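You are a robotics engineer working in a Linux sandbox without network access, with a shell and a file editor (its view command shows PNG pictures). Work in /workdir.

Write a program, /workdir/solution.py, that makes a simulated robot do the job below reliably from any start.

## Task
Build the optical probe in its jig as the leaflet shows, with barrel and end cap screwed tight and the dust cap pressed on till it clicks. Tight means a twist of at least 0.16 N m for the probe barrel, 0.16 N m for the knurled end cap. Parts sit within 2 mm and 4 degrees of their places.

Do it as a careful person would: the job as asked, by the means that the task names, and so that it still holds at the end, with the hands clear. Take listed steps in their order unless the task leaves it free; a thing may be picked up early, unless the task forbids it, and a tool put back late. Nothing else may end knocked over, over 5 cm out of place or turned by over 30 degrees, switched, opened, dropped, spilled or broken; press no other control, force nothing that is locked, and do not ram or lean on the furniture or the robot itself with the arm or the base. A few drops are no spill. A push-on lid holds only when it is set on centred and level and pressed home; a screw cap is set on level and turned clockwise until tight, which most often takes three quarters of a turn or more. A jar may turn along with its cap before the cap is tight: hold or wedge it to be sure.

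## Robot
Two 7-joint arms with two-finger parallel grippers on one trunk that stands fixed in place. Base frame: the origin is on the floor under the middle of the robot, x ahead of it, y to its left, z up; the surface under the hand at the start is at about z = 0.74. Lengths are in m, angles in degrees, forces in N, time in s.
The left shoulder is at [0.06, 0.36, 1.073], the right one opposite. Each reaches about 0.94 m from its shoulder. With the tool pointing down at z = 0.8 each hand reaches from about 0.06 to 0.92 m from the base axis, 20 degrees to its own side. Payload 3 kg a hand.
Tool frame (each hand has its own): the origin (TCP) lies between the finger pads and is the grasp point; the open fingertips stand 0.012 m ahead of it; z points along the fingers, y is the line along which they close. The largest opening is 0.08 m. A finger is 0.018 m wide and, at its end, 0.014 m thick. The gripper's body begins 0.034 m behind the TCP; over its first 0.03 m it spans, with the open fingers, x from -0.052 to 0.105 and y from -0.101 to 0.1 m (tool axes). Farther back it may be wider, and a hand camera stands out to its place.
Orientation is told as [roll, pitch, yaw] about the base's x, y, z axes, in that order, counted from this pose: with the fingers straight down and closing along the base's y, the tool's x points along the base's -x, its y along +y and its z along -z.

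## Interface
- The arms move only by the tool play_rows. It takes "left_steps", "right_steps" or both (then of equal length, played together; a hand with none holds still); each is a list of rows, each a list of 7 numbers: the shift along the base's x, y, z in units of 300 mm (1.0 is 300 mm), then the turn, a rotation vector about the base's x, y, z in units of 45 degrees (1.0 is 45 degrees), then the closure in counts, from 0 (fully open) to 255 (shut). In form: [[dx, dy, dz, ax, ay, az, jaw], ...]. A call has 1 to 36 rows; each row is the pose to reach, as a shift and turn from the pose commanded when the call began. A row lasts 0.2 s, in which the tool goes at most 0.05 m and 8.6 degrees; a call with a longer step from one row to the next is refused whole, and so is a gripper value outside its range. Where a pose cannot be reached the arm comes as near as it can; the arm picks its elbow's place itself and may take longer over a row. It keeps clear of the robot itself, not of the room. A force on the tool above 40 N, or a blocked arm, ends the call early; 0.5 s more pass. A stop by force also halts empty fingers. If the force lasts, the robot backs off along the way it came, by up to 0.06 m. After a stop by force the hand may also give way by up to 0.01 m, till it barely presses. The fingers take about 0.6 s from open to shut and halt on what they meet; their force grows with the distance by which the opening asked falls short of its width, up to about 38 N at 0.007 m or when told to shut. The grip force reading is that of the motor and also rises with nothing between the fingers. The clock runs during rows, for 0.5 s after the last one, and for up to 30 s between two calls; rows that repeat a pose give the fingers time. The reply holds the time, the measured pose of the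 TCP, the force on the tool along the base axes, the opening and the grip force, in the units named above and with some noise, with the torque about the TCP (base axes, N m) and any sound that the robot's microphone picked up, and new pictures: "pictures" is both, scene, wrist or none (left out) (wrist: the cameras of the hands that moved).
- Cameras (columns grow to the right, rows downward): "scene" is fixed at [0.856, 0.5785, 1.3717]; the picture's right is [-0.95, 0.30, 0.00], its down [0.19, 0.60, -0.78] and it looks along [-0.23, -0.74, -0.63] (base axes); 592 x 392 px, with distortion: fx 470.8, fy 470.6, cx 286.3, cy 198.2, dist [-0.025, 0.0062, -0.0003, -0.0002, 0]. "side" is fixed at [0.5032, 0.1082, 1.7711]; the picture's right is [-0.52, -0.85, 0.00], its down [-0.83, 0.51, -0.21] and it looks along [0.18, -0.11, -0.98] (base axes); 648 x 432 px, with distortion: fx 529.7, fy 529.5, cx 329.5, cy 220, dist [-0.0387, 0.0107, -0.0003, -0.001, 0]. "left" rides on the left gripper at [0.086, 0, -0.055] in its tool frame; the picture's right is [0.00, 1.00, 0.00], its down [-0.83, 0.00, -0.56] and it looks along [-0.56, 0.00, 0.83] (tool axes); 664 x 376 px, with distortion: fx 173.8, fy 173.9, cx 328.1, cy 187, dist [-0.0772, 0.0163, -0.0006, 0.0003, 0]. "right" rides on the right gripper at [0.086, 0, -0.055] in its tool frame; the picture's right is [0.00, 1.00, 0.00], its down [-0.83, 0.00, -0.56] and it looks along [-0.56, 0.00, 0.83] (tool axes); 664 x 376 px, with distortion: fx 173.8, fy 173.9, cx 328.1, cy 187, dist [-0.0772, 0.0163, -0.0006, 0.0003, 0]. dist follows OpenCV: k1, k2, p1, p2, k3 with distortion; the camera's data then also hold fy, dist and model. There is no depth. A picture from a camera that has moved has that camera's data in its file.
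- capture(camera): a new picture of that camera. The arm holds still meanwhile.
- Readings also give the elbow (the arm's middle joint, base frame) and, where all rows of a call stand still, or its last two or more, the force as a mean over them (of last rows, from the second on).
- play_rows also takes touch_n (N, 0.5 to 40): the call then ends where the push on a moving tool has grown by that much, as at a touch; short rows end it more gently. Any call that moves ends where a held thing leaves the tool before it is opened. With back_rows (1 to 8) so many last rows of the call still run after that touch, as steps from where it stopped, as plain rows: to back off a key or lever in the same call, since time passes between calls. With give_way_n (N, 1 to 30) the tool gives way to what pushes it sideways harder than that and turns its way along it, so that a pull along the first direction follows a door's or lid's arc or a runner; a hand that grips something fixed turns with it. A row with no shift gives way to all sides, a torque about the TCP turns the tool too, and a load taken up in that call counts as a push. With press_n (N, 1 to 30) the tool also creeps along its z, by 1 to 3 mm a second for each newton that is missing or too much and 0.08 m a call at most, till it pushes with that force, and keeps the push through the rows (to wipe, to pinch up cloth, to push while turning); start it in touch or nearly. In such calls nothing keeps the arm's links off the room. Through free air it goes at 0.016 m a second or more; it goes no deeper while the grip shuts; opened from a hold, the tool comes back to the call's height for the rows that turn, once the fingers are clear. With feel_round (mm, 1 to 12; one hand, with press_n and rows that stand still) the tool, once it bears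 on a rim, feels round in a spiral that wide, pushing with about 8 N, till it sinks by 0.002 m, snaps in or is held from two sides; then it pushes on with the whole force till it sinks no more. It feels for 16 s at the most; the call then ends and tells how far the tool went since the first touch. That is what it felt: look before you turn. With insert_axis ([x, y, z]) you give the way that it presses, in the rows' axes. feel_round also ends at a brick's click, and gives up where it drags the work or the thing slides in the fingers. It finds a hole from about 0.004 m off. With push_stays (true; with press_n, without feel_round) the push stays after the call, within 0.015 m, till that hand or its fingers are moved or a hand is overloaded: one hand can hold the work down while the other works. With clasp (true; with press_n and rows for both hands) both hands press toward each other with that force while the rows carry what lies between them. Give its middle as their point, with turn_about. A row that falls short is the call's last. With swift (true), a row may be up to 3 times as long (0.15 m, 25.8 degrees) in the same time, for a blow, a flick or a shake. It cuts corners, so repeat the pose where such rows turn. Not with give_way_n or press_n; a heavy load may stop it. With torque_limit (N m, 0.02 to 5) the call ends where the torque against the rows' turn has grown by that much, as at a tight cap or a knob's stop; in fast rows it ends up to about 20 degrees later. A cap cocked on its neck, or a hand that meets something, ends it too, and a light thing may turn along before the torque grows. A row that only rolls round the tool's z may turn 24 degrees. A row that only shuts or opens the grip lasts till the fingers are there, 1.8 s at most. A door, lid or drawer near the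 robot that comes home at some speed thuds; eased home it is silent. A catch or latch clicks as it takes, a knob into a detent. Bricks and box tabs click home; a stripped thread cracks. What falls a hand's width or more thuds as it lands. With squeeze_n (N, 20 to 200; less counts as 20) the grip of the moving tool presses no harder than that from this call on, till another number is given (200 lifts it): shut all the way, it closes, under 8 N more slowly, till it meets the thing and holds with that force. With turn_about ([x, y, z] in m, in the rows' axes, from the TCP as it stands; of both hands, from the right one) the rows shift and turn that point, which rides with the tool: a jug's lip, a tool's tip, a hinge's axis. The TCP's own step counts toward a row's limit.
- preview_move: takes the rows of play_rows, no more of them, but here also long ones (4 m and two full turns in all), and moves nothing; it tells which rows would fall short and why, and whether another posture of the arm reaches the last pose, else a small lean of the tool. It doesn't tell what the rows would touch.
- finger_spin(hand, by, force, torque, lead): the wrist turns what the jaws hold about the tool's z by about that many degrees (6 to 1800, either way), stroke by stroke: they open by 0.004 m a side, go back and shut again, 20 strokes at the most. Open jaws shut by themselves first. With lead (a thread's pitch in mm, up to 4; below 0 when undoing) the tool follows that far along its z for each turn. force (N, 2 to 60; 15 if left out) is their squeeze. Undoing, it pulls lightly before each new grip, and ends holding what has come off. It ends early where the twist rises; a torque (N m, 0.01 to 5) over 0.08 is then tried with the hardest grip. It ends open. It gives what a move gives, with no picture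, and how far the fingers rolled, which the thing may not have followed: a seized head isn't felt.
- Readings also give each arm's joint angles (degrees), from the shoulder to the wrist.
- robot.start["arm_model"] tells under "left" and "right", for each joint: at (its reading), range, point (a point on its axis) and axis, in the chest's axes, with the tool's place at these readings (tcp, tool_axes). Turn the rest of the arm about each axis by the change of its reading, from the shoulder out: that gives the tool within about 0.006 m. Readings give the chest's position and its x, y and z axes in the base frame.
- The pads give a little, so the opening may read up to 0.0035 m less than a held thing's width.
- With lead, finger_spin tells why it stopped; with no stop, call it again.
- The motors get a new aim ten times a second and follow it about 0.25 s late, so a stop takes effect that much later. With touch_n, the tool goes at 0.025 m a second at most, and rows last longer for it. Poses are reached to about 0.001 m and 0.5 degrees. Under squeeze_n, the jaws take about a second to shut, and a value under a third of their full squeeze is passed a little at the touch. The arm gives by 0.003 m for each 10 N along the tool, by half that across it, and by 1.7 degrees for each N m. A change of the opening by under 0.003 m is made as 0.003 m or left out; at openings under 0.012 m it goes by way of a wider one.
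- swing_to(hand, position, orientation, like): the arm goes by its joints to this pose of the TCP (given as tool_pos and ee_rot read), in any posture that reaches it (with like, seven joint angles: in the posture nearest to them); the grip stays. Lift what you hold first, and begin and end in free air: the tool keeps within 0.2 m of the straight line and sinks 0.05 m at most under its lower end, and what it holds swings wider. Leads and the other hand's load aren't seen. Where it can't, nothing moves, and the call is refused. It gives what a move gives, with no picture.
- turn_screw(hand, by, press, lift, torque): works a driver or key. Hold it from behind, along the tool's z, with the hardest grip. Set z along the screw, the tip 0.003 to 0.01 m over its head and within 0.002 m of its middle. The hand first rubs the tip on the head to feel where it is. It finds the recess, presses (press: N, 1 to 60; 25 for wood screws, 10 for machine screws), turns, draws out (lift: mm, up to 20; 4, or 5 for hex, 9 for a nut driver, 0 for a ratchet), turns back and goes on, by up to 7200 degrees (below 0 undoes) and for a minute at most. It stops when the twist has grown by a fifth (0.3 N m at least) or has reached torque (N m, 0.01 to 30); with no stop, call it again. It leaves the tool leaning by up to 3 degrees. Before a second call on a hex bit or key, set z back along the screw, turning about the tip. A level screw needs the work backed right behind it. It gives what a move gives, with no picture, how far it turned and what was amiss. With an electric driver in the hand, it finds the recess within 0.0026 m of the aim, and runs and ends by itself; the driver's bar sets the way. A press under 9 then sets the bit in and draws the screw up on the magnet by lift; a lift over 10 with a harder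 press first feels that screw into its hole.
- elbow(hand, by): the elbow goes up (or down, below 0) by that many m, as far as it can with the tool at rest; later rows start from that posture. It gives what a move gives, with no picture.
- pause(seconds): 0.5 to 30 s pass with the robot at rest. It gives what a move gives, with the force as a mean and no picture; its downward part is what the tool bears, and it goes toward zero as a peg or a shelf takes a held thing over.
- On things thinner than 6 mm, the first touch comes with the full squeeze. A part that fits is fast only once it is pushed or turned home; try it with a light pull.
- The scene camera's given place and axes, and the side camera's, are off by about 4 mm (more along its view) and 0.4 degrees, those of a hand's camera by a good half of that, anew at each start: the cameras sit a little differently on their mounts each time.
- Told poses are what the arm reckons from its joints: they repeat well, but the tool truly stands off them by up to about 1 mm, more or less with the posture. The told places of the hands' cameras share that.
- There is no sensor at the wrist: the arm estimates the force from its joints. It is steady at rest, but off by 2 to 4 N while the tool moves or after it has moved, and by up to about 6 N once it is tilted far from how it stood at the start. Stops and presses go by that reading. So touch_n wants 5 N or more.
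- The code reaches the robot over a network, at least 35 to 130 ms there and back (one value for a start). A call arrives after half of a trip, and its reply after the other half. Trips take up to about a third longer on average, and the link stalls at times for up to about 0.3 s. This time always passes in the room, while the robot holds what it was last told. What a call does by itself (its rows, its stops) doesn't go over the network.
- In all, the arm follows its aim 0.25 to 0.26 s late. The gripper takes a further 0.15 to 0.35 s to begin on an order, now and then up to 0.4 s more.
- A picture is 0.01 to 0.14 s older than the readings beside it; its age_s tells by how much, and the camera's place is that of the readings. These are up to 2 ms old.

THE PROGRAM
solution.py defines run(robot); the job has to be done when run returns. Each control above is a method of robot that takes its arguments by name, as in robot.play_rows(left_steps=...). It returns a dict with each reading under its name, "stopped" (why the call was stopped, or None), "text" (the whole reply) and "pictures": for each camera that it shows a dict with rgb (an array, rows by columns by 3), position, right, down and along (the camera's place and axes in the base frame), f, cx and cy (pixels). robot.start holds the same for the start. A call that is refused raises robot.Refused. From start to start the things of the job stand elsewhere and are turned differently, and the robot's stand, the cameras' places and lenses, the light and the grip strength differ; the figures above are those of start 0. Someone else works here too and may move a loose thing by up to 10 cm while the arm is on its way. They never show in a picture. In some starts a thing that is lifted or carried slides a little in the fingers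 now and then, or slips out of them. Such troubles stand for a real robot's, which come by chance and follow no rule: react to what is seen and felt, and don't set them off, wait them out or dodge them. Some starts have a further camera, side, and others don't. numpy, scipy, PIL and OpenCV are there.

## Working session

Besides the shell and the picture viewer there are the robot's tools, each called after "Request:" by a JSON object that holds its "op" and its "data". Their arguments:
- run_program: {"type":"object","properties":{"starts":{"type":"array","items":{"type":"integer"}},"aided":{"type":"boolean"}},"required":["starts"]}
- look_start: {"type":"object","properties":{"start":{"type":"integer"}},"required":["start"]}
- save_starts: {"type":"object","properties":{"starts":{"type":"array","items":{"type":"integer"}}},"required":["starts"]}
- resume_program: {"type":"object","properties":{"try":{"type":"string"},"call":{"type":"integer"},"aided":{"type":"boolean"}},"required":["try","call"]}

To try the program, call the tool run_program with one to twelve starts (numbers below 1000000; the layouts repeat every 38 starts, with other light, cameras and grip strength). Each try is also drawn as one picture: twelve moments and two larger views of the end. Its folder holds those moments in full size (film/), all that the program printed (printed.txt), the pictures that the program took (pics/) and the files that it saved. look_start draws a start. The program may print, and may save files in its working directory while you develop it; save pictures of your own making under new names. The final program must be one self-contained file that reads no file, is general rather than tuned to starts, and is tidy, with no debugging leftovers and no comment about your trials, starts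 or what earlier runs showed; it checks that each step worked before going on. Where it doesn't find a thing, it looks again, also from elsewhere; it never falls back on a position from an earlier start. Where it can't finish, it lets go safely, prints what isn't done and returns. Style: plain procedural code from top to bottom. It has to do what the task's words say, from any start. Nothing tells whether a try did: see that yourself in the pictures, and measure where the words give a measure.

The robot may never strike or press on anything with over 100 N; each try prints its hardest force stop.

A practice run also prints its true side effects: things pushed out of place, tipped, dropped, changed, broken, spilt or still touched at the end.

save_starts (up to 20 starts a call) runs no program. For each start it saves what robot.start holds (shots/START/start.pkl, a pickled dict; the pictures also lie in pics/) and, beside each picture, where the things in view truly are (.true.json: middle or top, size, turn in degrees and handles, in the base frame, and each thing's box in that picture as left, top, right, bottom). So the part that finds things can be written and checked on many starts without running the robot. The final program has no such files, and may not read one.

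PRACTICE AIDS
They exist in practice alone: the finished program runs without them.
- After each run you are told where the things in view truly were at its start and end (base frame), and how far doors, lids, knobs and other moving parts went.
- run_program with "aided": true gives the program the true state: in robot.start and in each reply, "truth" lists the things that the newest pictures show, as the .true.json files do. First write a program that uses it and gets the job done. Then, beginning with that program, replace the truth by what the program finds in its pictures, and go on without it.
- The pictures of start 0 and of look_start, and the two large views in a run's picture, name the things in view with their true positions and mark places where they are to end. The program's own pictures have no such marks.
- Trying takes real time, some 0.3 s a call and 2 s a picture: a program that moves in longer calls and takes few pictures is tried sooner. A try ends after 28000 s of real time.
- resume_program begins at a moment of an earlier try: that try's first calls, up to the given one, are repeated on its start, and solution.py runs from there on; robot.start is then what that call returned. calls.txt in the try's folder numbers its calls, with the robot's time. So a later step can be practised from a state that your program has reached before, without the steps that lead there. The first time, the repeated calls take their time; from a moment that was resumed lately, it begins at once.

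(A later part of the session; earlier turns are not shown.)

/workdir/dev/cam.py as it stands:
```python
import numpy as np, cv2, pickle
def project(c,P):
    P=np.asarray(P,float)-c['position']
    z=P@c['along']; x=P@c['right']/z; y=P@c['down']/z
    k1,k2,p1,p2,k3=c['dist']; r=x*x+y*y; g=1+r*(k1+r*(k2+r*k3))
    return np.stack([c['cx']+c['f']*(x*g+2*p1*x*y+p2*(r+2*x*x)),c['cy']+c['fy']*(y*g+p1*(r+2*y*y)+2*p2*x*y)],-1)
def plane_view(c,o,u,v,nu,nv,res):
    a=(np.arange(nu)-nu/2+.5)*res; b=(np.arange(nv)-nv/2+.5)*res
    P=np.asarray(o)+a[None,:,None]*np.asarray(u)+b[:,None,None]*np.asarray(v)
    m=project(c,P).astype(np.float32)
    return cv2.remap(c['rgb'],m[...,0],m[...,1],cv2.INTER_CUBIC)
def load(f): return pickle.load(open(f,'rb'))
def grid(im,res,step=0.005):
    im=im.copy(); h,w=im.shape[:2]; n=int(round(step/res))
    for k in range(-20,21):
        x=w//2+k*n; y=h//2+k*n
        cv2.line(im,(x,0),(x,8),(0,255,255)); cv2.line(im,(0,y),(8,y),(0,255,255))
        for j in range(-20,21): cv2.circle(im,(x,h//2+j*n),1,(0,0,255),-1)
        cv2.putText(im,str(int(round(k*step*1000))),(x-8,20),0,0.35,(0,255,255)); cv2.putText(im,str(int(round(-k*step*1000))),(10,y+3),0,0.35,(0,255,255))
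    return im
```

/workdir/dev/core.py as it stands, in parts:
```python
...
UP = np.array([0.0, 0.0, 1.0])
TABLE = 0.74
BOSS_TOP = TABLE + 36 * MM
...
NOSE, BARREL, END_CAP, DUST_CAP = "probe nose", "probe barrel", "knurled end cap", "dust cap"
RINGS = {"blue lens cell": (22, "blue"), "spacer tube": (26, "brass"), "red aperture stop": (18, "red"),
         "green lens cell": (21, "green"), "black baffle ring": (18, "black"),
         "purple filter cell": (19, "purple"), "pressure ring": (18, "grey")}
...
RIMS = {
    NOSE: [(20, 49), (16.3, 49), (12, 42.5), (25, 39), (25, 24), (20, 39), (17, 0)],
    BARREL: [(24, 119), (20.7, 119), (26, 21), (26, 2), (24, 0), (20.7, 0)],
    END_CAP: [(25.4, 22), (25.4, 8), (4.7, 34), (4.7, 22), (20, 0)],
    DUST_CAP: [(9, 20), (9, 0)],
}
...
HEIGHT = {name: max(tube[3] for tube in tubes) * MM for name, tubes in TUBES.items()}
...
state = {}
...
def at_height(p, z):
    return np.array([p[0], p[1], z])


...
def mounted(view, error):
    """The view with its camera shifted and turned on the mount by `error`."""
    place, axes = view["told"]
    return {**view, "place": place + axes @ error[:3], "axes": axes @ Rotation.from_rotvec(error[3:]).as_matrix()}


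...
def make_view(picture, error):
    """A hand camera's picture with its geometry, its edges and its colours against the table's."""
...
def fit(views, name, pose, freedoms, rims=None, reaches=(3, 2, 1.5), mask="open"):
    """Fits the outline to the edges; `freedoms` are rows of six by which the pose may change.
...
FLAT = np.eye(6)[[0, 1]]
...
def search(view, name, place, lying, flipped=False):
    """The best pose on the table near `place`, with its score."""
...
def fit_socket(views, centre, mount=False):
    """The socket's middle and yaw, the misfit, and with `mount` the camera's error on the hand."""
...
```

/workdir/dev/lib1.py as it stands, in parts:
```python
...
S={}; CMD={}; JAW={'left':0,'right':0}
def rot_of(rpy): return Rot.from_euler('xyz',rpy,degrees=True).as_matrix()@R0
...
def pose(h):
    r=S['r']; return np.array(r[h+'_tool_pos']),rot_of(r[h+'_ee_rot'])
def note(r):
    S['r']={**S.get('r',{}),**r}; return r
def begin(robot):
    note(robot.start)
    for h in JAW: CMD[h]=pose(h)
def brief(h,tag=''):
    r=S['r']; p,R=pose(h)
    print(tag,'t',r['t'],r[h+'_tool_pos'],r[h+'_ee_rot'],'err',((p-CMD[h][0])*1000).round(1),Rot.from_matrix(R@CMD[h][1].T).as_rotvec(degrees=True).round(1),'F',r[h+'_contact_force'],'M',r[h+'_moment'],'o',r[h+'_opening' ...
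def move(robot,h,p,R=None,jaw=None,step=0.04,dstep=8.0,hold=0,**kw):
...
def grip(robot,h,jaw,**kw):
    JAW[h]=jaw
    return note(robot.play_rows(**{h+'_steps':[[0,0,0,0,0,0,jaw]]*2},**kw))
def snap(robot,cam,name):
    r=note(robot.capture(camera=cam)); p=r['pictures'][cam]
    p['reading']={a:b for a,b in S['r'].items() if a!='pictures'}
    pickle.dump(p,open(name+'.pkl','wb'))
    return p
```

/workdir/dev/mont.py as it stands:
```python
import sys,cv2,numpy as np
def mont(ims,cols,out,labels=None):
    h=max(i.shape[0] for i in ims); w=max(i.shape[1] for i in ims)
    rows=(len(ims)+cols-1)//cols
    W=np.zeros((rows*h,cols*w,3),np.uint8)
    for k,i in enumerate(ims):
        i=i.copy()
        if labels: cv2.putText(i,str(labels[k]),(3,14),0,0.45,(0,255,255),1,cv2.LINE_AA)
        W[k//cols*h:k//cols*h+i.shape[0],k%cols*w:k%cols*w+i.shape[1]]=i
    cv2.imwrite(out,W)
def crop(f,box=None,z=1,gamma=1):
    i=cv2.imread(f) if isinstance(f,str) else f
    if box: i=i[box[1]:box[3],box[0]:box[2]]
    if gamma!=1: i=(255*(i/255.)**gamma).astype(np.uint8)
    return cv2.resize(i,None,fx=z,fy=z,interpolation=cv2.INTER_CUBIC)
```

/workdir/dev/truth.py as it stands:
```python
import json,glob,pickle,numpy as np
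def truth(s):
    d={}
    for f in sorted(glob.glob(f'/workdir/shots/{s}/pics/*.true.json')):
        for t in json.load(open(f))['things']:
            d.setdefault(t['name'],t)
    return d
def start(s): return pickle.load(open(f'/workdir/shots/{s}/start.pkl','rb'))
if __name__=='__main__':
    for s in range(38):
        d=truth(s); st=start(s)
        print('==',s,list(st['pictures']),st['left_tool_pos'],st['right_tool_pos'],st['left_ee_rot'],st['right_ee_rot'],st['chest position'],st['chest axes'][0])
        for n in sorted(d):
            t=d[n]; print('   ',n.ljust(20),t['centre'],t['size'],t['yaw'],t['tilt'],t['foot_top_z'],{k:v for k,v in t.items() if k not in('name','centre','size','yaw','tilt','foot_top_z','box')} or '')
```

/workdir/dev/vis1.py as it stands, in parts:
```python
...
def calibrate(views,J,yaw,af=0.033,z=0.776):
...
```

View /workdir/start0/pics/000_scene.png

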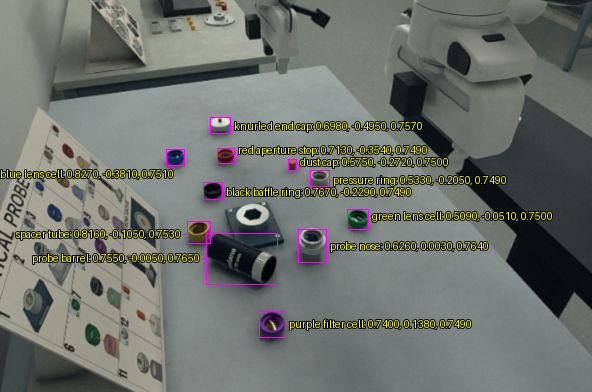

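```bash
cd /workdir && python3 -c "
import sys; sys.path.insert(0,'dev')
from truth import *
import pickle
J=pickle.load(open('dev/jigs.pkl','rb'))
for s in range(38):
    d=truth(s)
    print(s,np.round(J[s],3).tolist(),' '.join('%s(%.2f,%.2f%s)'%(n.replace('probe ','')[:4],t['centre'][0],t['centre'][1],',%d'%t['yaw'] if 'barrel' in n else '') for n,t in sorted(d.items()) if 'leaflet' not in n))
print(truth(2))
"
```

```text
0 [0.713, -0.107] blac(0.77,-0.23) blue(0.83,-0.38) dust(0.57,-0.27) gree(0.51,-0.05) knur(0.70,-0.49) pres(0.53,-0.20) barr(0.76,-0.01,-48) nose(0.63,0.00) purp(0.74,0.14) red (0.71,-0.35) spac(0.82,-0.10)
1 [0.607, -0.103] blac(0.49,-0.39) blue(0.50,-0.15) dust(0.71,-0.12) gree(0.71,-0.01) knur(0.53,-0.31) pres(0.69,-0.32) barr(0.81,0.17,149) nose(0.56,0.14) purp(0.41,-0.14) red (0.70,-0.19) spac(0.65,0.04)
2 [0.659, -0.103] blac(0.76,-0.18) blue(0.49,-0.41) dust(0.57,-0.29) gree(0.63,0.19) knur(0.66,-0.26) pres(0.71,-0.47) barr(0.46,0.00,-162) nose(0.43,-0.24) purp(0.58,0.05) red (0.54,-0.12) spac(0.64,0.33)
3 [0.713, -0.101] blac(0.79,-0.41) blue(0.82,-0.12) dust(0.68,-0.26) gree(0.83,0.31) knur(0.53,-0.11) pres(0.73,-0.48) barr(0.78,0.02,-44) nose(0.62,0.27) purp(0.67,0.06) red (0.73,-0.21) spac(0.79,0.15)
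4 [0.605, -0.107] blac(0.63,-0.35) blue(0.67,-0.25) dust(0.85,-0.30) gree(0.61,0.18) knur(0.49,-0.27) pres(0.76,-0.14) barr(0.52,-0.07,-111) nose(0.41,-0.06) purp(0.50,0.27) red (0.68,-0.08) spac(0.47,0.12)
5 [0.659, -0.149] blac(0.45,-0.20) blue(0.54,-0.17) dust(0.68,0.12) gree(0.59,0.24) knur(0.68,-0.41) pres(0.48,-0.07) barr(0.82,0.19,104) nose(0.76,-0.19) purp(0.80,-0.04) red (0.76,-0.33) spac(0.64,0.01)
6 [0.755, -0.095] blac(0.83,-0.45) blue(0.80,0.06) dust(0.59,-0.31) gree(0.71,0.22) knur(0.73,-0.37) pres(0.64,-0.01) barr(0.83,0.19,128) nose(0.60,-0.12) purp(0.58,0.13) red (0.87,-0.19) spac(0.71,0.07)
7 [0.607, -0.103] blac(0.73,-0.18) blue(0.80,-0.36) dust(0.56,-0.22) gree(0.71,0.02) knur(0.72,-0.10) pres(0.47,-0.22) barr(0.70,0.21,17) nose(0.48,-0.05) purp(0.54,0.04) red (0.58,-0.43) spac(0.47,0.19)
8 [0.707, -0.147] blac(0.68,-0.55) blue(0.69,-0.43) dust(0.61,-0.13) gree(0.71,0.19) knur(0.61,-0.21) pres(0.78,-0.34) barr(0.83,-0.23,-140) nose(0.80,0.21) purp(0.81,0.02) red (0.54,-0.10) spac(0.60,-0.02)
9 [0.703, -0.207] blac(0.55,-0.26) blue(0.82,-0.28) dust(0.81,-0.23) gree(0.71,-0.07) knur(0.72,-0.51) pres(0.76,-0.37) barr(0.79,-0.10,83) nose(0.54,-0.36) purp(0.62,0.20) red (0.66,-0.39) spac(0.78,0.14)
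10 [0.659, -0.053] blac(0.71,-0.20) blue(0.43,-0.13) dust(0.72,-0.29) gree(0.53,-0.05) knur(0.62,-0.29) pres(0.61,0.06) barr(0.73,0.23,46) nose(0.52,0.25) purp(0.54,0.36) red (0.49,-0.34) spac(0.77,-0.01)
11 [0.663, -0.145] blac(0.78,-0.22) blue(0.64,-0.50) dust(0.70,-0.02) gree(0.81,-0.10) knur(0.67,-0.29) pres(0.57,-0.07) barr(0.44,0.09,-21) nose(0.78,-0.02) purp(0.62,0.13) red (0.51,-0.23) spac(0.55,0.05)
12 [0.709, -0.157] blac(0.84,-0.15) blue(0.72,-0.30) dust(0.64,-0.02) gree(0.49,-0.05) knur(0.79,-0.27) pres(0.54,-0.14) barr(0.82,-0.04,-5) nose(0.64,0.04) purp(0.63,0.13) red (0.61,-0.38) spac(0.64,-0.16)
13 [0.713, -0.153] blac(0.69,-0.46) blue(0.51,-0.40) dust(0.63,-0.33) gree(0.55,0.01) knur(0.86,-0.34) pres(0.85,-0.06) barr(0.79,0.09,-66) nose(0.58,0.14) purp(0.70,0.19) red (0.47,-0.30) spac(0.69,-0.04)
14 [0.759, -0.107] blac(0.89,-0.45) blue(0.71,-0.22) dust(0.64,-0.35) gree(0.78,0.00) knur(0.65,-0.46) pres(0.58,-0.33) barr(0.86,-0.14,103) nose(0.80,0.20) purp(0.65,-0.13) red (0.85,-0.29) spac(0.59,0.02)
15 [0.659, -0.105] blac(0.55,-0.49) blue(0.65,0.02) dust(0.77,-0.17) gree(0.71,0.11) knur(0.42,-0.34) pres(0.56,-0.30) barr(0.78,-0.02,-144) nose(0.51,0.03) purp(0.78,0.08) red (0.56,-0.22) spac(0.57,0.31)
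16 [0.609, -0.099] blac(0.65,-0.36) blue(0.69,0.10) dust(0.75,-0.11) gree(0.62,-0.21) knur(0.72,-0.30) pres(0.48,-0.47) barr(0.48,0.21,-11) nose(0.50,0.11) purp(0.58,0.03) red (0.72,-0.20) spac(0.75,0.00)
17 [0.661, -0.055] blac(0.45,-0.32) blue(0.74,-0.29) dust(0.81,-0.24) gree(0.84,0.23) knur(0.60,0.06) pres(0.52,-0.09) barr(0.71,0.11,-21) nose(0.51,0.04) purp(0.78,-0.04) red (0.57,-0.20) spac(0.57,0.14)
18 [0.611, -0.097] blac(0.60,-0.42) blue(0.52,-0.33) dust(0.63,0.13) gree(0.64,0.06) knur(0.72,-0.12) pres(0.41,-0.06) barr(0.53,-0.01,-165) nose(0.40,0.10) purp(0.72,0.10) red (0.42,-0.14) spac(0.82,0.07)
19 [0.765, -0.051] blac(0.72,-0.30) blue(0.69,-0.17) dust(0.82,-0.38) gree(0.57,0.17) knur(0.65,-0.38) pres(0.89,-0.19) barr(0.76,0.17,83) nose(0.61,-0.01) purp(0.76,0.29) red (0.82,-0.24) spac(0.56,0.09)
20 [0.607, -0.103] blac(0.65,-0.22) blue(0.73,-0.33) dust(0.74,-0.25) gree(0.72,-0.19) knur(0.78,-0.41) pres(0.44,-0.07) barr(0.55,0.15,-80) nose(0.70,0.09) purp(0.65,0.27) red (0.47,-0.32) spac(0.64,0.02)
21 [0.603, -0.103] blac(0.57,-0.34) blue(0.76,-0.38) dust(0.67,-0.22) gree(0.37,-0.01) knur(0.74,-0.02) pres(0.49,-0.23) barr(0.40,0.14,97) nose(0.61,0.02) purp(0.46,-0.10) red (0.44,-0.48) spac(0.75,0.20)
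22 [0.657, -0.147] blac(0.60,-0.36) blue(0.49,-0.06) dust(0.59,-0.01) gree(0.56,-0.07) knur(0.69,-0.28) pres(0.49,-0.15) barr(0.59,0.12,82) nose(0.56,-0.23) purp(0.73,0.22) red (0.48,-0.26) spac(0.79,-0.04)
23 [0.709, -0.145] blac(0.69,-0.28) blue(0.80,-0.04) dust(0.61,-0.03) gree(0.64,-0.11) knur(0.85,-0.23) pres(0.47,-0.21) barr(0.79,0.09,-99) nose(0.57,-0.12) purp(0.48,-0.14) red (0.76,-0.48) spac(0.67,0.03)
24 [0.663, -0.043] blac(0.66,-0.43) blue(0.56,-0.14) dust(0.45,-0.26) gree(0.50,-0.05) knur(0.65,-0.20) pres(0.76,-0.17) barr(0.74,0.07,95) nose(0.45,0.24) purp(0.60,0.10) red (0.58,-0.32) spac(0.84,0.22)
25 [0.711, -0.155] blac(0.79,-0.25) blue(0.58,-0.36) dust(0.57,-0.26) gree(0.47,-0.03) knur(0.76,-0.42) pres(0.56,-0.58) barr(0.83,0.14,-32) nose(0.72,-0.33) purp(0.69,0.07) red (0.66,-0.24) spac(0.68,-0.01)
26 [0.659, -0.053] blac(0.48,-0.41) blue(0.72,-0.34) dust(0.44,-0.15) gree(0.75,-0.11) knur(0.79,-0.19) pres(0.53,-0.14) barr(0.61,0.06,19) nose(0.57,0.21) purp(0.80,0.00) red (0.65,-0.23) spac(0.52,-0.06)
27 [0.657, -0.145] blac(0.51,-0.50) blue(0.66,-0.37) dust(0.77,-0.18) gree(0.45,-0.08) knur(0.50,-0.20) pres(0.77,-0.11) barr(0.65,0.06,-14) nose(0.54,-0.10) purp(0.68,-0.03) red (0.76,-0.47) spac(0.82,0.20)
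28 [0.609, -0.005] blac(0.73,-0.19) blue(0.53,-0.14) dust(0.71,-0.30) gree(0.45,-0.06) knur(0.62,-0.13) pres(0.74,0.04) barr(0.58,0.24,147) nose(0.74,0.17) purp(0.61,0.14) red (0.61,-0.20) spac(0.51,0.10)
29 [0.659, -0.151] blac(0.49,-0.32) blue(0.55,-0.25) dust(0.82,-0.06) gree(0.51,0.26) knur(0.74,-0.48) pres(0.79,-0.22) barr(0.73,-0.12,-87) nose(0.55,-0.10) purp(0.45,0.08) red (0.69,-0.32) spac(0.72,0.12)
30 [0.709, -0.097] blac(0.63,-0.48) blue(0.50,-0.02) dust(0.85,-0.32) gree(0.78,-0.21) knur(0.63,-0.21) pres(0.82,-0.40) barr(0.74,0.16,175) nose(0.58,0.16) purp(0.85,-0.04) red (0.50,-0.13) spac(0.62,-0.01)
31 [0.709, -0.045] blac(0.50,-0.15) blue(0.73,0.11) dust(0.57,-0.22) gree(0.58,-0.05) knur(0.66,-0.22) pres(0.58,-0.32) barr(0.82,0.08,-78) nose(0.54,0.26) purp(0.62,0.17) red (0.84,-0.10) spac(0.76,0.20)
32 [0.707, -0.247] blac(0.54,-0.54) blue(0.69,-0.45) dust(0.83,-0.44) gree(0.58,-0.04) knur(0.83,-0.58) pres(0.73,-0.08) barr(0.60,-0.14,-165) nose(0.84,-0.28) purp(0.83,-0.10) red (0.60,-0.27) spac(0.52,-0.25)
33 [0.759, -0.145] blac(0.76,-0.43) blue(0.56,-0.19) dust(0.85,-0.10) gree(0.63,-0.14) knur(0.68,-0.28) pres(0.77,-0.26) barr(0.78,0.13,11) nose(0.78,-0.01) purp(0.85,-0.20) red (0.77,-0.33) spac(0.66,0.26)
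34 [0.611, -0.095] blac(0.50,-0.13) blue(0.61,-0.21) dust(0.73,-0.11) gree(0.67,0.21) knur(0.45,-0.04) pres(0.70,-0.34) barr(0.68,0.10,-96) nose(0.69,-0.23) purp(0.48,0.25) red (0.54,-0.33) spac(0.53,0.03)
35 [0.613, -0.105] blac(0.38,-0.43) blue(0.58,-0.21) dust(0.62,-0.36) gree(0.76,0.12) knur(0.69,-0.32) pres(0.44,-0.06) barr(0.54,0.31,-109) nose(0.57,0.04) purp(0.69,0.08) red (0.46,-0.16) spac(0.75,-0.03)
36 [0.711, -0.151] blac(0.68,-0.26) blue(0.56,-0.24) dust(0.61,-0.38) gree(0.78,0.11) knur(0.84,-0.29) pres(0.83,-0.18) barr(0.65,0.05,119) nose(0.77,-0.01) purp(0.59,-0.13) red (0.77,-0.41) spac(0.71,0.24)
37 [0.659, -0.205] blac(0.79,-0.51) blue(0.75,-0.18) dust(0.58,0.01) gree(0.62,0.10) knur(0.47,-0.28) pres(0.78,-0.28) barr(0.50,-0.09,113) nose(0.84,0.08) purp(0.72,-0.08) red (0.57,-0.46) spac(0.55,-0.29)
{'probe nose': {'name': 'probe nose', 'centre': [0.435, -0.245, 0.764], 'size': [0.05, 0.05, 0.049], 'yaw': -156.0, 'tilt': 0, 'foot_top_z': [0.74, 0.789], 'box': [-277, -137, -12, 15]}, 'blue lens cell': {'name': 'blue lens cell', 'centre': [0.488, -0.407, 0.751], 'size': [0.04, 0.04, 0.022], 'yaw': 138.0, 'tilt': 0, 'foot_top_z': [0.74, 0.762], 'box': [-210, -9, -120, 43]}, 'spacer tube': {'name': 'spacer tube', 'centre': [0.644, 0.326, 0.753], 'size': [0.04, 0.04, 0.026], 'yaw': 101.0, 'tilt': 0, 'foot_top_z': [0.74, 0.766], 'box': [342, 130, 362, 152]}, 'red aperture stop': {'name': 'red aperture stop', 'centre': [0.541, -0.124, 0.749], 'size': [0.04, 0.04, 0.018], 'yaw': 50.0, 'tilt': 0, 'foot_top_z': [0.74, 0.758], 'box': [104, 79, 136, 104]}, 'green lens cell': {'name': 'green lens cell', 'centre': [0.629, 0.187, 0.75], 'size': [0.04, 0.04, 0.021], 'yaw': 83.0, 'tilt': 0, 'foot_top_z': [0.74, 0.761], 'box': [274, 123, 294, 144]}, 'black baffle ring': {'name':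 'black baffle ring', 'centre': [0.757, -0.183, 0.749], 'size': [0.04, 0.04, 0.018], 'yaw': -142.0, 'tilt': 0, 'foot_top_z': [0.74, 0.758], 'box': [143, 177, 162, 193]}, 'purple filter cell': {'name': 'purple filter cell', 'centre': [0.579, 0.049, 0.749], 'size': [0.04, 0.04, 0.019], 'yaw': -103.0, 'tilt': 0, 'foot_top_z': [0.74, 0.759], 'box': [199, 97, 224, 121]}, 'pressure ring': {'name': 'pressure ring', 'centre': [0.715, -0.47, 0.749], 'size': [0.04, 0.04, 0.018], 'yaw': -19.0, 'tilt': 0, 'foot_top_z': [0.74, 0.758], 'box': [8, 162, 47, 179]}, 'probe barrel': {'name': 'probe barrel', 'centre': [0.461, 0.0, 0.765], 'size': [0.052, 0.052, 0.119], 'yaw': -162.0, 'tilt': 91, 'foot_top_z': [0.738, 0.792], 'box': [74, -50, 197, 82]}, 'knurled end cap': {'name': 'knurled end cap', 'centre': [0.662, -0.26, 0.757], 'size': [0.051, 0.051, 0.034], 'yaw': 156.0, 'tilt': 0, 'foot_top_z': [0.74, 0.774], 'box': [81, 140, 115, 163]}, 'dust cap': {'name': 'dust cap', 'centre': [0.566, -0.293, 0.75], 'size': [0.018, 0.018, 0.02], 'yaw': -170.0, 'tilt': 0, 'foot_top_z': [0.74, 0.76], 'box': [24, 97, 58, 111]}, 'probe leaflet': {'name': 'probe leaflet', 'centre': [0.949, 0.01, 0.873], 'size': [0.42, 0.193, 0.265], 'yaw': -84.0, 'tilt': 0, 'foot_top_z': [0.74, 1.005], 'box': [127, 204, 314, 341]}}
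```

```bash
cd /workdir && ls runs/004_start2 runs/008_start4 && python3 -c "
import sys; sys.path.insert(0,'dev')
from mont import *; from cam import *
ims=[]
for f in ['runs/004_start2/probe_grasp.pkl','runs/004_start2/probe_held.pkl']:
    p=load(f); ims.append(crop(p['rgb'][...,::-1].copy(),(228,150,428,330),3))
mont(ims,2,'view/a.png')
"
```

```text
runs/004_start2:
blue_grasp.pkl
blue_grasp.png
blue_held.pkl
blue_held.png
blue_side0.pkl
blue_side0.png
blue_side0_r.pkl
blue_side1.pkl
blue_side1.png
blue_side1_r.pkl
calls.txt
dust_grasp.pkl
dust_grasp.png
dust_held.pkl
dust_held.png
dust_side0.pkl
dust_side0.png
dust_side0_r.pkl
dust_side1.pkl
dust_side1.png
dust_side1_r.pkl
film
film.png
fingers0.pkl
fingers0.png
fingers128.pkl
fingers128.png
fingers255.pkl
fingers255.png
knurled_grasp.pkl
knurled_grasp.png
knurled_held.pkl
knurled_held.png
knurled_side0.pkl
knurled_side0.png
knurled_side0_r.pkl
knurled_side1.pkl
knurled_side1.png
knurled_side1_r.pkl
pics
pressure_grasp.pkl
pressure_grasp.png
pressure_held.pkl
pressure_held.png
pressure_side0.pkl
pressure_side0.png
pressure_side0_r.pkl
pressure_side1.pkl
pressure_side1.png
pressure_side1_r.pkl
printed.txt
probe_grasp.pkl
probe_grasp.png
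probe_held.pkl
probe_held.png
probe_side0.pkl
probe_side0.png
probe_side0_r.pkl
probe_side1.pkl
probe_side1.png
probe_side1_r.pkl
solution.py

runs/008_start4:
T.pkl
barrel.pkl
black.pkl
blue.pkl
calls.txt
dust.pkl
film
film.png
green.pkl
knurled.pkl
nose.pkl
pics
pressure.pkl
printed.txt
purple.pkl
red.pkl
solution.py
spacer.pkl
sur0.pkl
sur1.pkl
sur2.pkl
sur3.pkl
sur4.pkl
sur5.pkl
```

View /workdir/view/a.png

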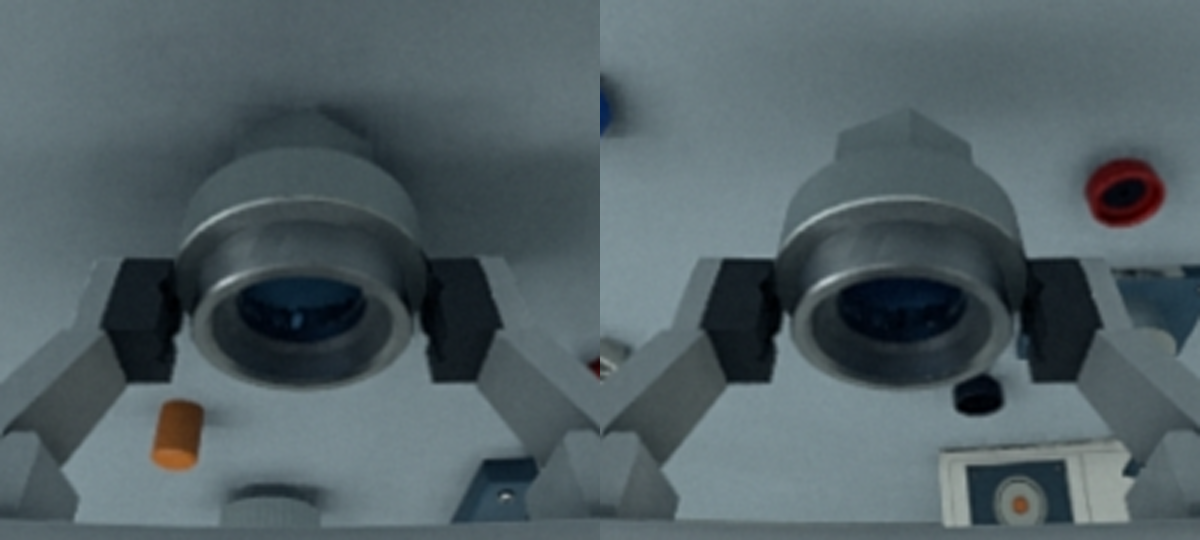

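```bash
cd /workdir && cat > dev/exp1.py <<'EOF'

def V(p): return make_view(p, state.get('err', np.zeros(6)))
def truths(robot):
    r = note(robot.capture(camera='scene')); T.update({t['name']: t for t in r['truth']})
def nadir(robot, top, yaw, hh=0.10, name='x'):
    R = rot_of([0, 0, yaw])
    move(robot, 'right', np.array(top) + [0, 0, hh] + R @ np.array([0.012 - 0.086, 0, 0.055]), R, hold=3)
    return V(snap(robot, 'right', name))
def exact(robot, p, R):
    move(robot, 'right', p, R, hold=3)
    for k in range(3):
        q, Q = pose('right')
        if np.linalg.norm(q - p) < 0.0003: break
        move(robot, 'right', CMD['right'][0] + (p - q), R @ Q.T @ CMD['right'][1], hold=3)
T = {}
def run(robot):
    begin(robot); h = 'right'
    T.update({t['name']: t for t in robot.start['truth']})
    move(robot, 'left', [0.35, 0.55, 1.0])
    J = np.array([0.609, -0.099, BOSS_TOP])
    views = [nadir(robot, J, yaw, hh, 'cal%d' % k) for k, (yaw, hh) in enumerate([(0, .17), (0, .1), (90, .1), (180, .1), (90, .14)])]
    for k in range(2):
        J, jyaw, mis, err = fit_socket(views, J, True)
        views = [mounted(v, err) for v in views]
        print('jig', J, jyaw, mis, err * 1000)
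    state['err'] = err
    top = J.copy()
    for n in [NOSE, *RINGS]:
        truths(robot)
        c = np.array(T[n]['centre']); s = n.replace('probe ', '').split()[0]
        move(robot, h, at_height(CMD[h][0], 0.95))
        yaw = 0 if c[0] < 0.68 else 150
        v = nadir(robot, at_height(c, TABLE + HEIGHT[n]), yaw, 0.11 if top[2] < 0.85 else 0.13, s + '_nadir')
        c = np.array({t['name']: t for t in S['r']['truth']}[n]['centre'])
        sc, ps = search(v, n, c, False)
        print(n, 'truth', c, T[n]['yaw'], 'seen', ps[0], sc)
        yaw = 0
        if n == NOSE: yaw = (T[n]['yaw'] + 30) % 60 - 30
        gz = TABLE + (0.04 if n == NOSE else HEIGHT[n] - 0.003)
        R = rot_of([0, 0, yaw])
        move(robot, h, at_height(CMD[h][0], 0.95))
        move(robot, h, at_height(ps[0], 0.95), R, jaw=0)
        exact(robot, at_height(ps[0], gz + 0.03), R)
        move(robot, h, CMD[h][0] - [0, 0, 0.03], step=0.01, hold=2)
        snap(robot, h, s + '_open')
        grip(robot, h, 255); brief(h, 'gripped')
        off = pose(h)[0][2] - TABLE
        snap(robot, h, s + '_grasp')
        z = max(top[2] + off + 0.02, 0.85)
        move(robot, h, at_height(CMD[h][0], z), hold=2)
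        snap(robot, h, s + '_held')
        R = rot_of([0, 0, 0])
        move(robot, h, at_height(top, z), R)
        exact(robot, at_height(top, top[2] + off + 0.004), R); brief(h, 'hover')
        snap(robot, h, s + '_hover')
        depth = 0.024 if n == NOSE else 0.006
        move(robot, h, CMD[h][0] - [0, 0, depth + 0.010], step=0.002, touch_n=6); brief(h, 'down')
        print('   sunk', round(1000 * (top[2] + off - pose(h)[0][2]), 1), '|', S['r']['text'][-150:].replace('\n', ' ') if n == NOSE else '')
        snap(robot, h, s + '_down')
        if top[2] + off - pose(h)[0][2] < depth - 0.002:
            print('not seated'); return
        grip(robot, h, 40); brief(h, 'open')
        move(robot, h, CMD[h][0] + [0, 0, 0.04])
        top[2] += HEIGHT[n] - depth
        v = nadir(robot, top, 0, 0.1, s + '_top')
        ps, share = fit([v], n, (top - HEIGHT[n] * UP, UP), FLAT, RIMS[n][:2], (6, 3, 2))
        print('   top off', ((ps[0] - J)[:2] * 1000).round(2), share)
        truths(robot); print('   truth', T[n]['centre'], T[n]['tilt'], T[n]['foot_top_z'], T[n]['yaw'])
EOF
cat dev/core.py dev/lib1.py dev/exp1.py > solution.py
```

```text
(no output)
```

Request:
{"op": "run_program", "data": {"starts": [16], "aided": true}}

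```text
start 16: the program ran to its end; ended at 283 s after 231 calls; force stops 0; side effects: none; picture: runs/009_start16/film.png
truly, at the start (base frame, m): probe nose middle [0.498, 0.112, 0.764], turned 93.0 degrees; blue lens cell middle [0.688, 0.104, 0.751], turned 5.0 degrees; spacer tube middle [0.747, 0.001, 0.753], turned 103.0 degrees; red aperture stop middle [0.724, -0.196, 0.749], turned 80.0 degrees; green lens cell middle [0.62, -0.214, 0.75], turned -11.0 degrees; black baffle ring middle [0.647, -0.362, 0.749], turned 9.0 degrees; purple filter cell middle [0.58, 0.031, 0.749], turned 13.0 degrees; pressure ring middle [0.482, -0.466, 0.749], turned 71.0 degrees; probe barrel middle [0.477, 0.214, 0.765], turned -11.0 degrees; knurled end cap middle [0.721, -0.305, 0.757], turned -13.0 degrees; dust cap middle [0.747, -0.106, 0.75], turned 16.0 degrees
truly, at the end (base frame, m): probe nose middle [0.582, 0.16, 0.763], turned 84.0 degrees; blue lens cell middle [0.61, -0.103, 0.784], turned 24.0 degrees; spacer tube middle [0.609, -0.089, 0.796], turned 111.0 degrees; red aperture stop middle [0.662, -0.28, 0.749], turned 33.0 degrees; green lens cell middle [0.651, -0.225, 0.75], turned 29.0 degrees; black baffle ring middle [0.678, -0.22, 0.758], turned -36.0 degrees; purple filter cell middle [0.639, -0.203, 0.758], turned 39.0 degrees; pressure ring middle [0.537, -0.091, 0.749], turned -79.0 degrees; probe barrel middle [0.477, 0.214, 0.765], turned -11.0 degrees; knurled end cap middle [0.721, -0.305, 0.757], turned -13.0 degrees; dust cap middle [0.747, -0.106, 0.75], turned 16.0 degrees; probe leaflet middle [0.901, -0.158, 0.873], turned -88.0 degrees
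0.75] 180 [0.74, 0.761] 29.0
black baffle ring truth [ 0.647 -0.362  0.749] 9.0 seen [ 0.64795748 -0.36242888  0.74      ] 0.8285206532525916
gripped t 202.1 [0.6482, -0.3626, 0.7548] [0.1, 0.4, 0.5] err [ 0.8  0.  -0.1] [0.1 0.1 0.2] F [1.3, -0.3, -3.2] M [0.15, 0.18, 0.09] o 0.0386 42.7 
hover t 211.5 [0.6112, -0.1006, 0.8832] [0.2, -0.2, 0.1] err [ 0.3 -0.1  0.6] [ 0.  -0.1 -0.1] F [-1.4, -0.4, -4.0] M [-0.01, -0.28, 0.05] o 0.0386 42.9 
down t 213.9 [0.6115, -0.1003, 0.8669] [0.2, -0.2, 0.2] err [0.6 0.2 0.3] [ 0.  -0.1 -0. ] F [-1.6, -0.3, -3.4] M [-0.03, -0.25, 0.02] o 0.0386 42.8 
   sunk 11.9 | 
open t 215.3 [0.6115, -0.1003, 0.867] [0.2, -0.2, 0.1] err [0.6 0.2 0.4] [ 0.  -0.1 -0.1] F [-1.6, -0.3, -3.3] M [-0.03, -0.24, 0.03] o 0.0677 0.1 
   top off [0.75 0.07] 0.12053056061267853
   truth [0.675, -0.218, 0.758] 57 [0.73, 0.786] -37.0
purple filter cell truth [0.58  0.031 0.749] 13.0 seen [0.58083546 0.03001788 0.74      ] 0.8118274317544512
gripped t 233.7 [0.5804, 0.0293, 0.7569] [0.5, 0.3, 0.0] err [-0.1 -0.2  0.3] [ 0.2  0.  -0. ] F [0.2, -0.5, -2.6] M [0.17, -0.1, 0.03] o 0.0383 43.0 
hover t 242.5 [0.6107, -0.1001, 0.8965] [-0.1, -0.2, -0.2] err [ 0.4  0.6 -0.3] [-0.3 -0.3 -0.3] F [-2.0, -0.8, -3.4] M [0.17, -0.34, 0.02] o 0.0383 42.8 
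down t 244.9 [0.611, -0.1006, 0.8812] [-0.1, -0.2, -0.2] err [0.7 0.1 0.4] [-0.3 -0.3 -0.3] F [-1.4, -1.3, -2.2] M [0.19, -0.36, 0.15] o 0.0383 43.2 
   sunk 11.7 | 
open t 246.3 [0.6108, -0.1007, 0.8811] [0.4, 0.0, 0.2] err [0.5 0.  0.3] [ 0.2 -0.1  0.1] F [-1.8, -0.8, -2.3] M [0.16, -0.4, 0.08] o 0.0673 0.1 
   top off [-0.55 -0.56] 0.14706698060035706
   truth [0.639, -0.203, 0.758] 58 [0.732, 0.784] 39.0
pressure ring truth [ 0.482 -0.466  0.749] 71.0 seen [ 0.48354925 -0.4664819   0.74      ] 0.9249081847680308
gripped t 265.8 [0.4833, -0.4663, 0.7546] [0.0, 0.0, 0.0] err [ 0.4 -0.6 -0.3] [-0.   0.   0.1] F [0.3, 0.0, -3.2] M [0.07, -0.08, 0.05] o 0.0386 43.4 
hover t 275.9 [0.611, -0.1005, 0.9077] [0.0, 0.0, 0.0] err [0.5 0.3 0.1] [0. 0. 0.] F [0.2, 0.7, -3.2] M [-0.01, -0.29, -0.06] o 0.0386 43.1 
down t 278.4 [0.6107, -0.1013, 0.8915] [0.0, 0.1, 0.0] err [ 0.2 -0.5 -0.1] [-0.   0.1  0. ] F [0.1, 0.7, -2.0] M [-0.11, 0.04, 0.07] o 0.0386 43.4 
   sunk 12.1 | 
open t 279.8 [0.6106, -0.1014, 0.8915] [0.0, 0.1, 0.0] err [ 0.1 -0.6 -0.1] [-0.   0.1  0. ] F [0.0, 0.7, -1.8] M [-0.11, 0.02, 0.07] o 0.0677 0.1 
   top off [-1.36  0.06] 0.18738417327404022
   truth [0.537, -0.091, 0.749] 0 [0.74, 0.758] -79.0
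```

```bash
cd /workdir && head -30 runs/009_start16/printed.txt | cut -c1-260; python3 -c "
import sys; sys.path.insert(0,'dev')
from mont import *; from cam import *
ims=[];L=[]
for f in ['nose_open','nose_grasp','nose_held','nose_hover','nose_down','nose_top']:
    p=load('runs/009_start16/%s.pkl'%f); ims.append(crop(p['rgb'][...,::-1].copy(),(228,150,428,330) if 'top' not in f else (228,0,428,180),2)); L.append(f)
mont(ims,3,'view/a.png',L)
"
```

```text
jig [ 0.61114404 -0.10067284  0.776     ] 15.255920304604823 1.0150838478048438 [0.10818953 0.03956175 3.10905013 4.42278155 4.4465123  2.48080331]
jig [ 0.61137748 -0.10070483  0.776     ] 29.236472429595334 0.153900354838523 [-0.02403055 -2.03288595  6.93338286  1.97982005  4.36192868  3.12135077]
probe nose truth [0.587 0.141 0.764] 93.0 seen [0.5857112  0.13969506 0.74      ] 0.5886704076321111
gripped t 37.3 [0.5858, 0.1395, 0.7803] [-0.5, 0.3, -27.4] err [0.3 0.3 0.2] [-0.2  0.1 -0.1] F [-1.3, -1.3, -3.2] M [0.37, -0.19, 0.03] o 0.0485 42.8 
hover t 41.9 [0.6116, -0.1007, 0.8202] [-0.2, -0.2, -0.2] err [ 0.2  0.  -0.1] [-0.2 -0.2 -0.2] F [1.6, -1.1, -3.9] M [0.18, 0.1, -0.05] o 0.0 29.8 
down t 46.1 [0.6113, -0.1004, 0.7863] [-0.2, -0.2, -0.2] err [-0.1  0.3  0. ] [-0.2 -0.2 -0.2] F [-0.3, 0.1, -2.5] M [0.09, 0.0, 0.09] o 0.0 29.5 
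   sunk 30.0 | a turn about the tool's z of: [130.0, -270.0] chest position: [-0.0001, 0.0002, 1.073] chest axes: [[1.0, 0.0, 0.0], [0.0, 1.0, 0.0], [0.0, 0.0, 1.0]]
open t 52.0 [0.6107, -0.0998, 0.7877] [-0.2, -0.1, -0.1] err [-0.7  0.9  1.4] [-0.2 -0.1 -0.1] F [-3.2, 1.3, 0.7] M [0.08, 0.05, -0.07] o 0.0069 0.1 
   top off [ 2.34 -0.07] 0.17032906413078308
   truth [0.582, 0.16, 0.763] 69 [0.731, 0.795] 84.0
blue lens cell truth [0.688 0.104 0.751] 5.0 seen [0.69023738 0.10315364 0.74      ] 0.8162462353752388
gripped t 72.7 [0.6908, 0.1032, 0.759] [0.1, 0.0, 0.2] err [0.6 0.  0. ] [0.1 0.  0.2] F [-0.4, -0.6, -2.3] M [0.03, -0.16, 0.08] o 0.0389 42.8 
hover t 81.7 [0.6115, -0.1003, 0.8242] [-0.1, 0.0, -0.2] err [-0.   0.5  0.1] [ 0.   0.  -0.2] F [-0.7, -1.4, -4.6] M [0.21, -0.17, 0.08] o 0.0389 43.0 
down t 84.1 [0.6111, -0.1006, 0.8081] [-0.1, 0.0, -0.2] err [-0.4  0.2 -0. ] [ 0.   0.  -0.2] F [0.3, -1.5, -4.3] M [0.33, 0.0, 0.1] o 0.0389 43.1 
   sunk 11.9 | 
open t 85.5 [0.6111, -0.1006, 0.8081] [-0.1, 0.0, -0.2] err [-0.4  0.2 -0. ] [ 0.   0.  -0.2] F [0.3, -1.6, -4.0] M [0.33, 0.0, 0.11] o 0.067 0.1 
   top off [-0.76  0.47] 0.2153468281030655
   truth [0.61, -0.102, 0.783] 14 [0.767, 0.8] 29.0
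spacer tube truth [0.747 0.001 0.753] 103.0 seen [ 7.49195781e-01 -1.59336405e-04  7.40000000e-01] 0.8623310997263065
gripped t 108.9 [0.7494, -0.0008, 0.7632] [0.1, -0.1, 0.3] err [ 0.2 -0.6  0.2] [ 0.1 -0.2  0.1] F [-1.4, 0.1, -3.5] M [0.04, -0.07, 0.0] o 0.0383 43.2 
hover t 113.7 [0.6112, -0.1008, 0.8441] [0.1, -0.1, 0.3] err [-0.2 -0.1 -0.1] [ 0.1 -0.1  0.3] F [-0.1, -0.8, -1.8] M [0.25, -0.11, 0.11] o 0.0383 43.3 
down t 116.1 [0.6115, -0.1006, 0.8284] [0.1, -0.1, 0.3] err [0.1 0.1 0.2] [ 0.1 -0.1  0.3] F [1.1, -0.3, -2.0] M [0.23, -0.09, 0.18] o 0.0383 42.7 
   sunk 11.8 | 
open t 117.5 [0.6115, -0.1007, 0.8282] [0.1, -0.1, 0.0] err [0.1 0.  0. ] [ 0.1 -0.1  0. ] F [0.6, -0.1, -1.9] M [0.18, -0.16, 0.18] o 0.0673 0.1 
   top off [-1.28  0.07] 0.2716388702392578
   truth [0.608, -0.089, 0.795] 48 [0.77, 0.821] 110.0
red aperture stop truth [ 0.724 -0.196  0.749] 80.0 seen [ 0.72536402 -0.19715197  0.74      ] 0.8876285388247757
gripped t 141.9 [0.7255, -0.1972, 0.7551] [0.0, 0.0, 0.0] err [ 0.  -0.5  0.2] [0. 0. 0.] F [0.4, -0.4, -3.7] M [0.07, -0.1, 0.07] o 0.0386 42.5 
hover t 150.4 [0.6111, -0.1009, 0.8565] [0.0, 0.0, 0.0] err [ 0.5 -0.4  0.4] [0. 0. 0.] F [-0.6, -0.8, -2.7] M [0.03, -0.16, 0.1] o 0.0386 43.4 
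down t 152.9 [0.611, -0.1006, 0.8405] [0.0, 0.0, 0.0] err [ 0.4 -0.1  0.4] [0. 0. 0.] F [-0.4, 0.1, -2.4] M [0.11, 0.03, 0.01] o 0.0386 43.0 
```

View /workdir/view/a.png

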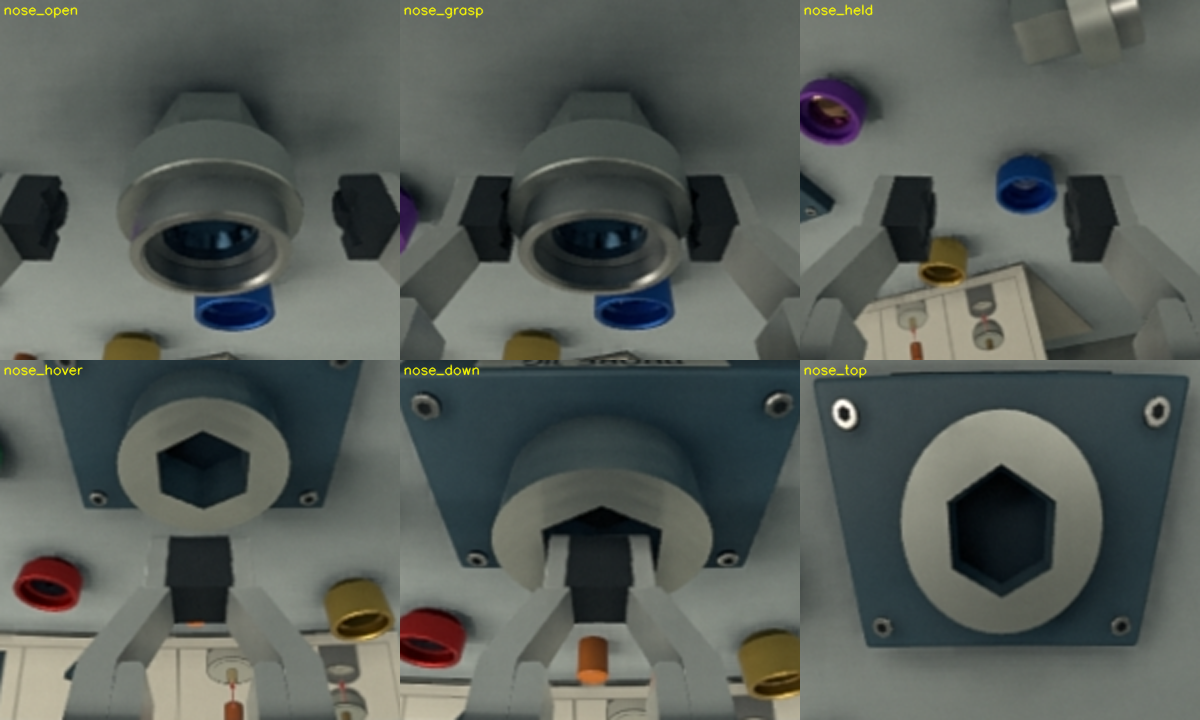

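```bash
cd /workdir && cat > dev/t5.py <<'EOF'
import sys,glob,time; sys.path.insert(0,'dev')
from cam import load, plane_view, grid
import vis1, numpy as np, cv2
from mont import *
np.set_printoptions(suppress=True,precision=3,linewidth=150)
P=[load(f'runs/009_start16/cal{k}.pkl') for k in range(5)]
V=[vis1.make_view(p) for p in P]
for z in (0.774,0.776,0.778):
    x,r,obs=vis1.calibrate(V,[0.6112,-0.1007],np.radians(30),z=z)
    print(z,x*1000,np.degrees(x[8]),[round(float(np.sqrt((q**2).mean())*0.2),2) for q in r])
ims=[]
for p in P[:4]:
    for k in ('position','right','down','along'): p[k]=np.array(p[k])
    ims.append(crop(grid(plane_view(p,[0.6112,-0.1007,0.776],[1,0,0],[0,-1,0],500,500,0.00015),0.00015)[...,::-1].copy(),gamma=0.6))
mont(ims,2,'view/a.png')
EOF
python3 dev/t5.py
```

```text
0.774 [   0.267   -2.483    7.192    0.889    2.178    1.693  611.438 -100.679  528.617   31.826] 30.28751798569605 [0.09, 0.06, 0.07, 0.1, 0.12]
0.776 [   0.26    -1.36     5.554    0.922    2.231    1.708  611.44  -100.683  528.677   31.821] 30.29094717068968 [0.09, 0.05, 0.07, 0.1, 0.12]
0.778 [   0.256   -0.224    3.883    0.913    2.265    1.71   611.443 -100.686  528.724   31.828] 30.29366897865612 [0.09, 0.05, 0.07, 0.09, 0.12]
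```

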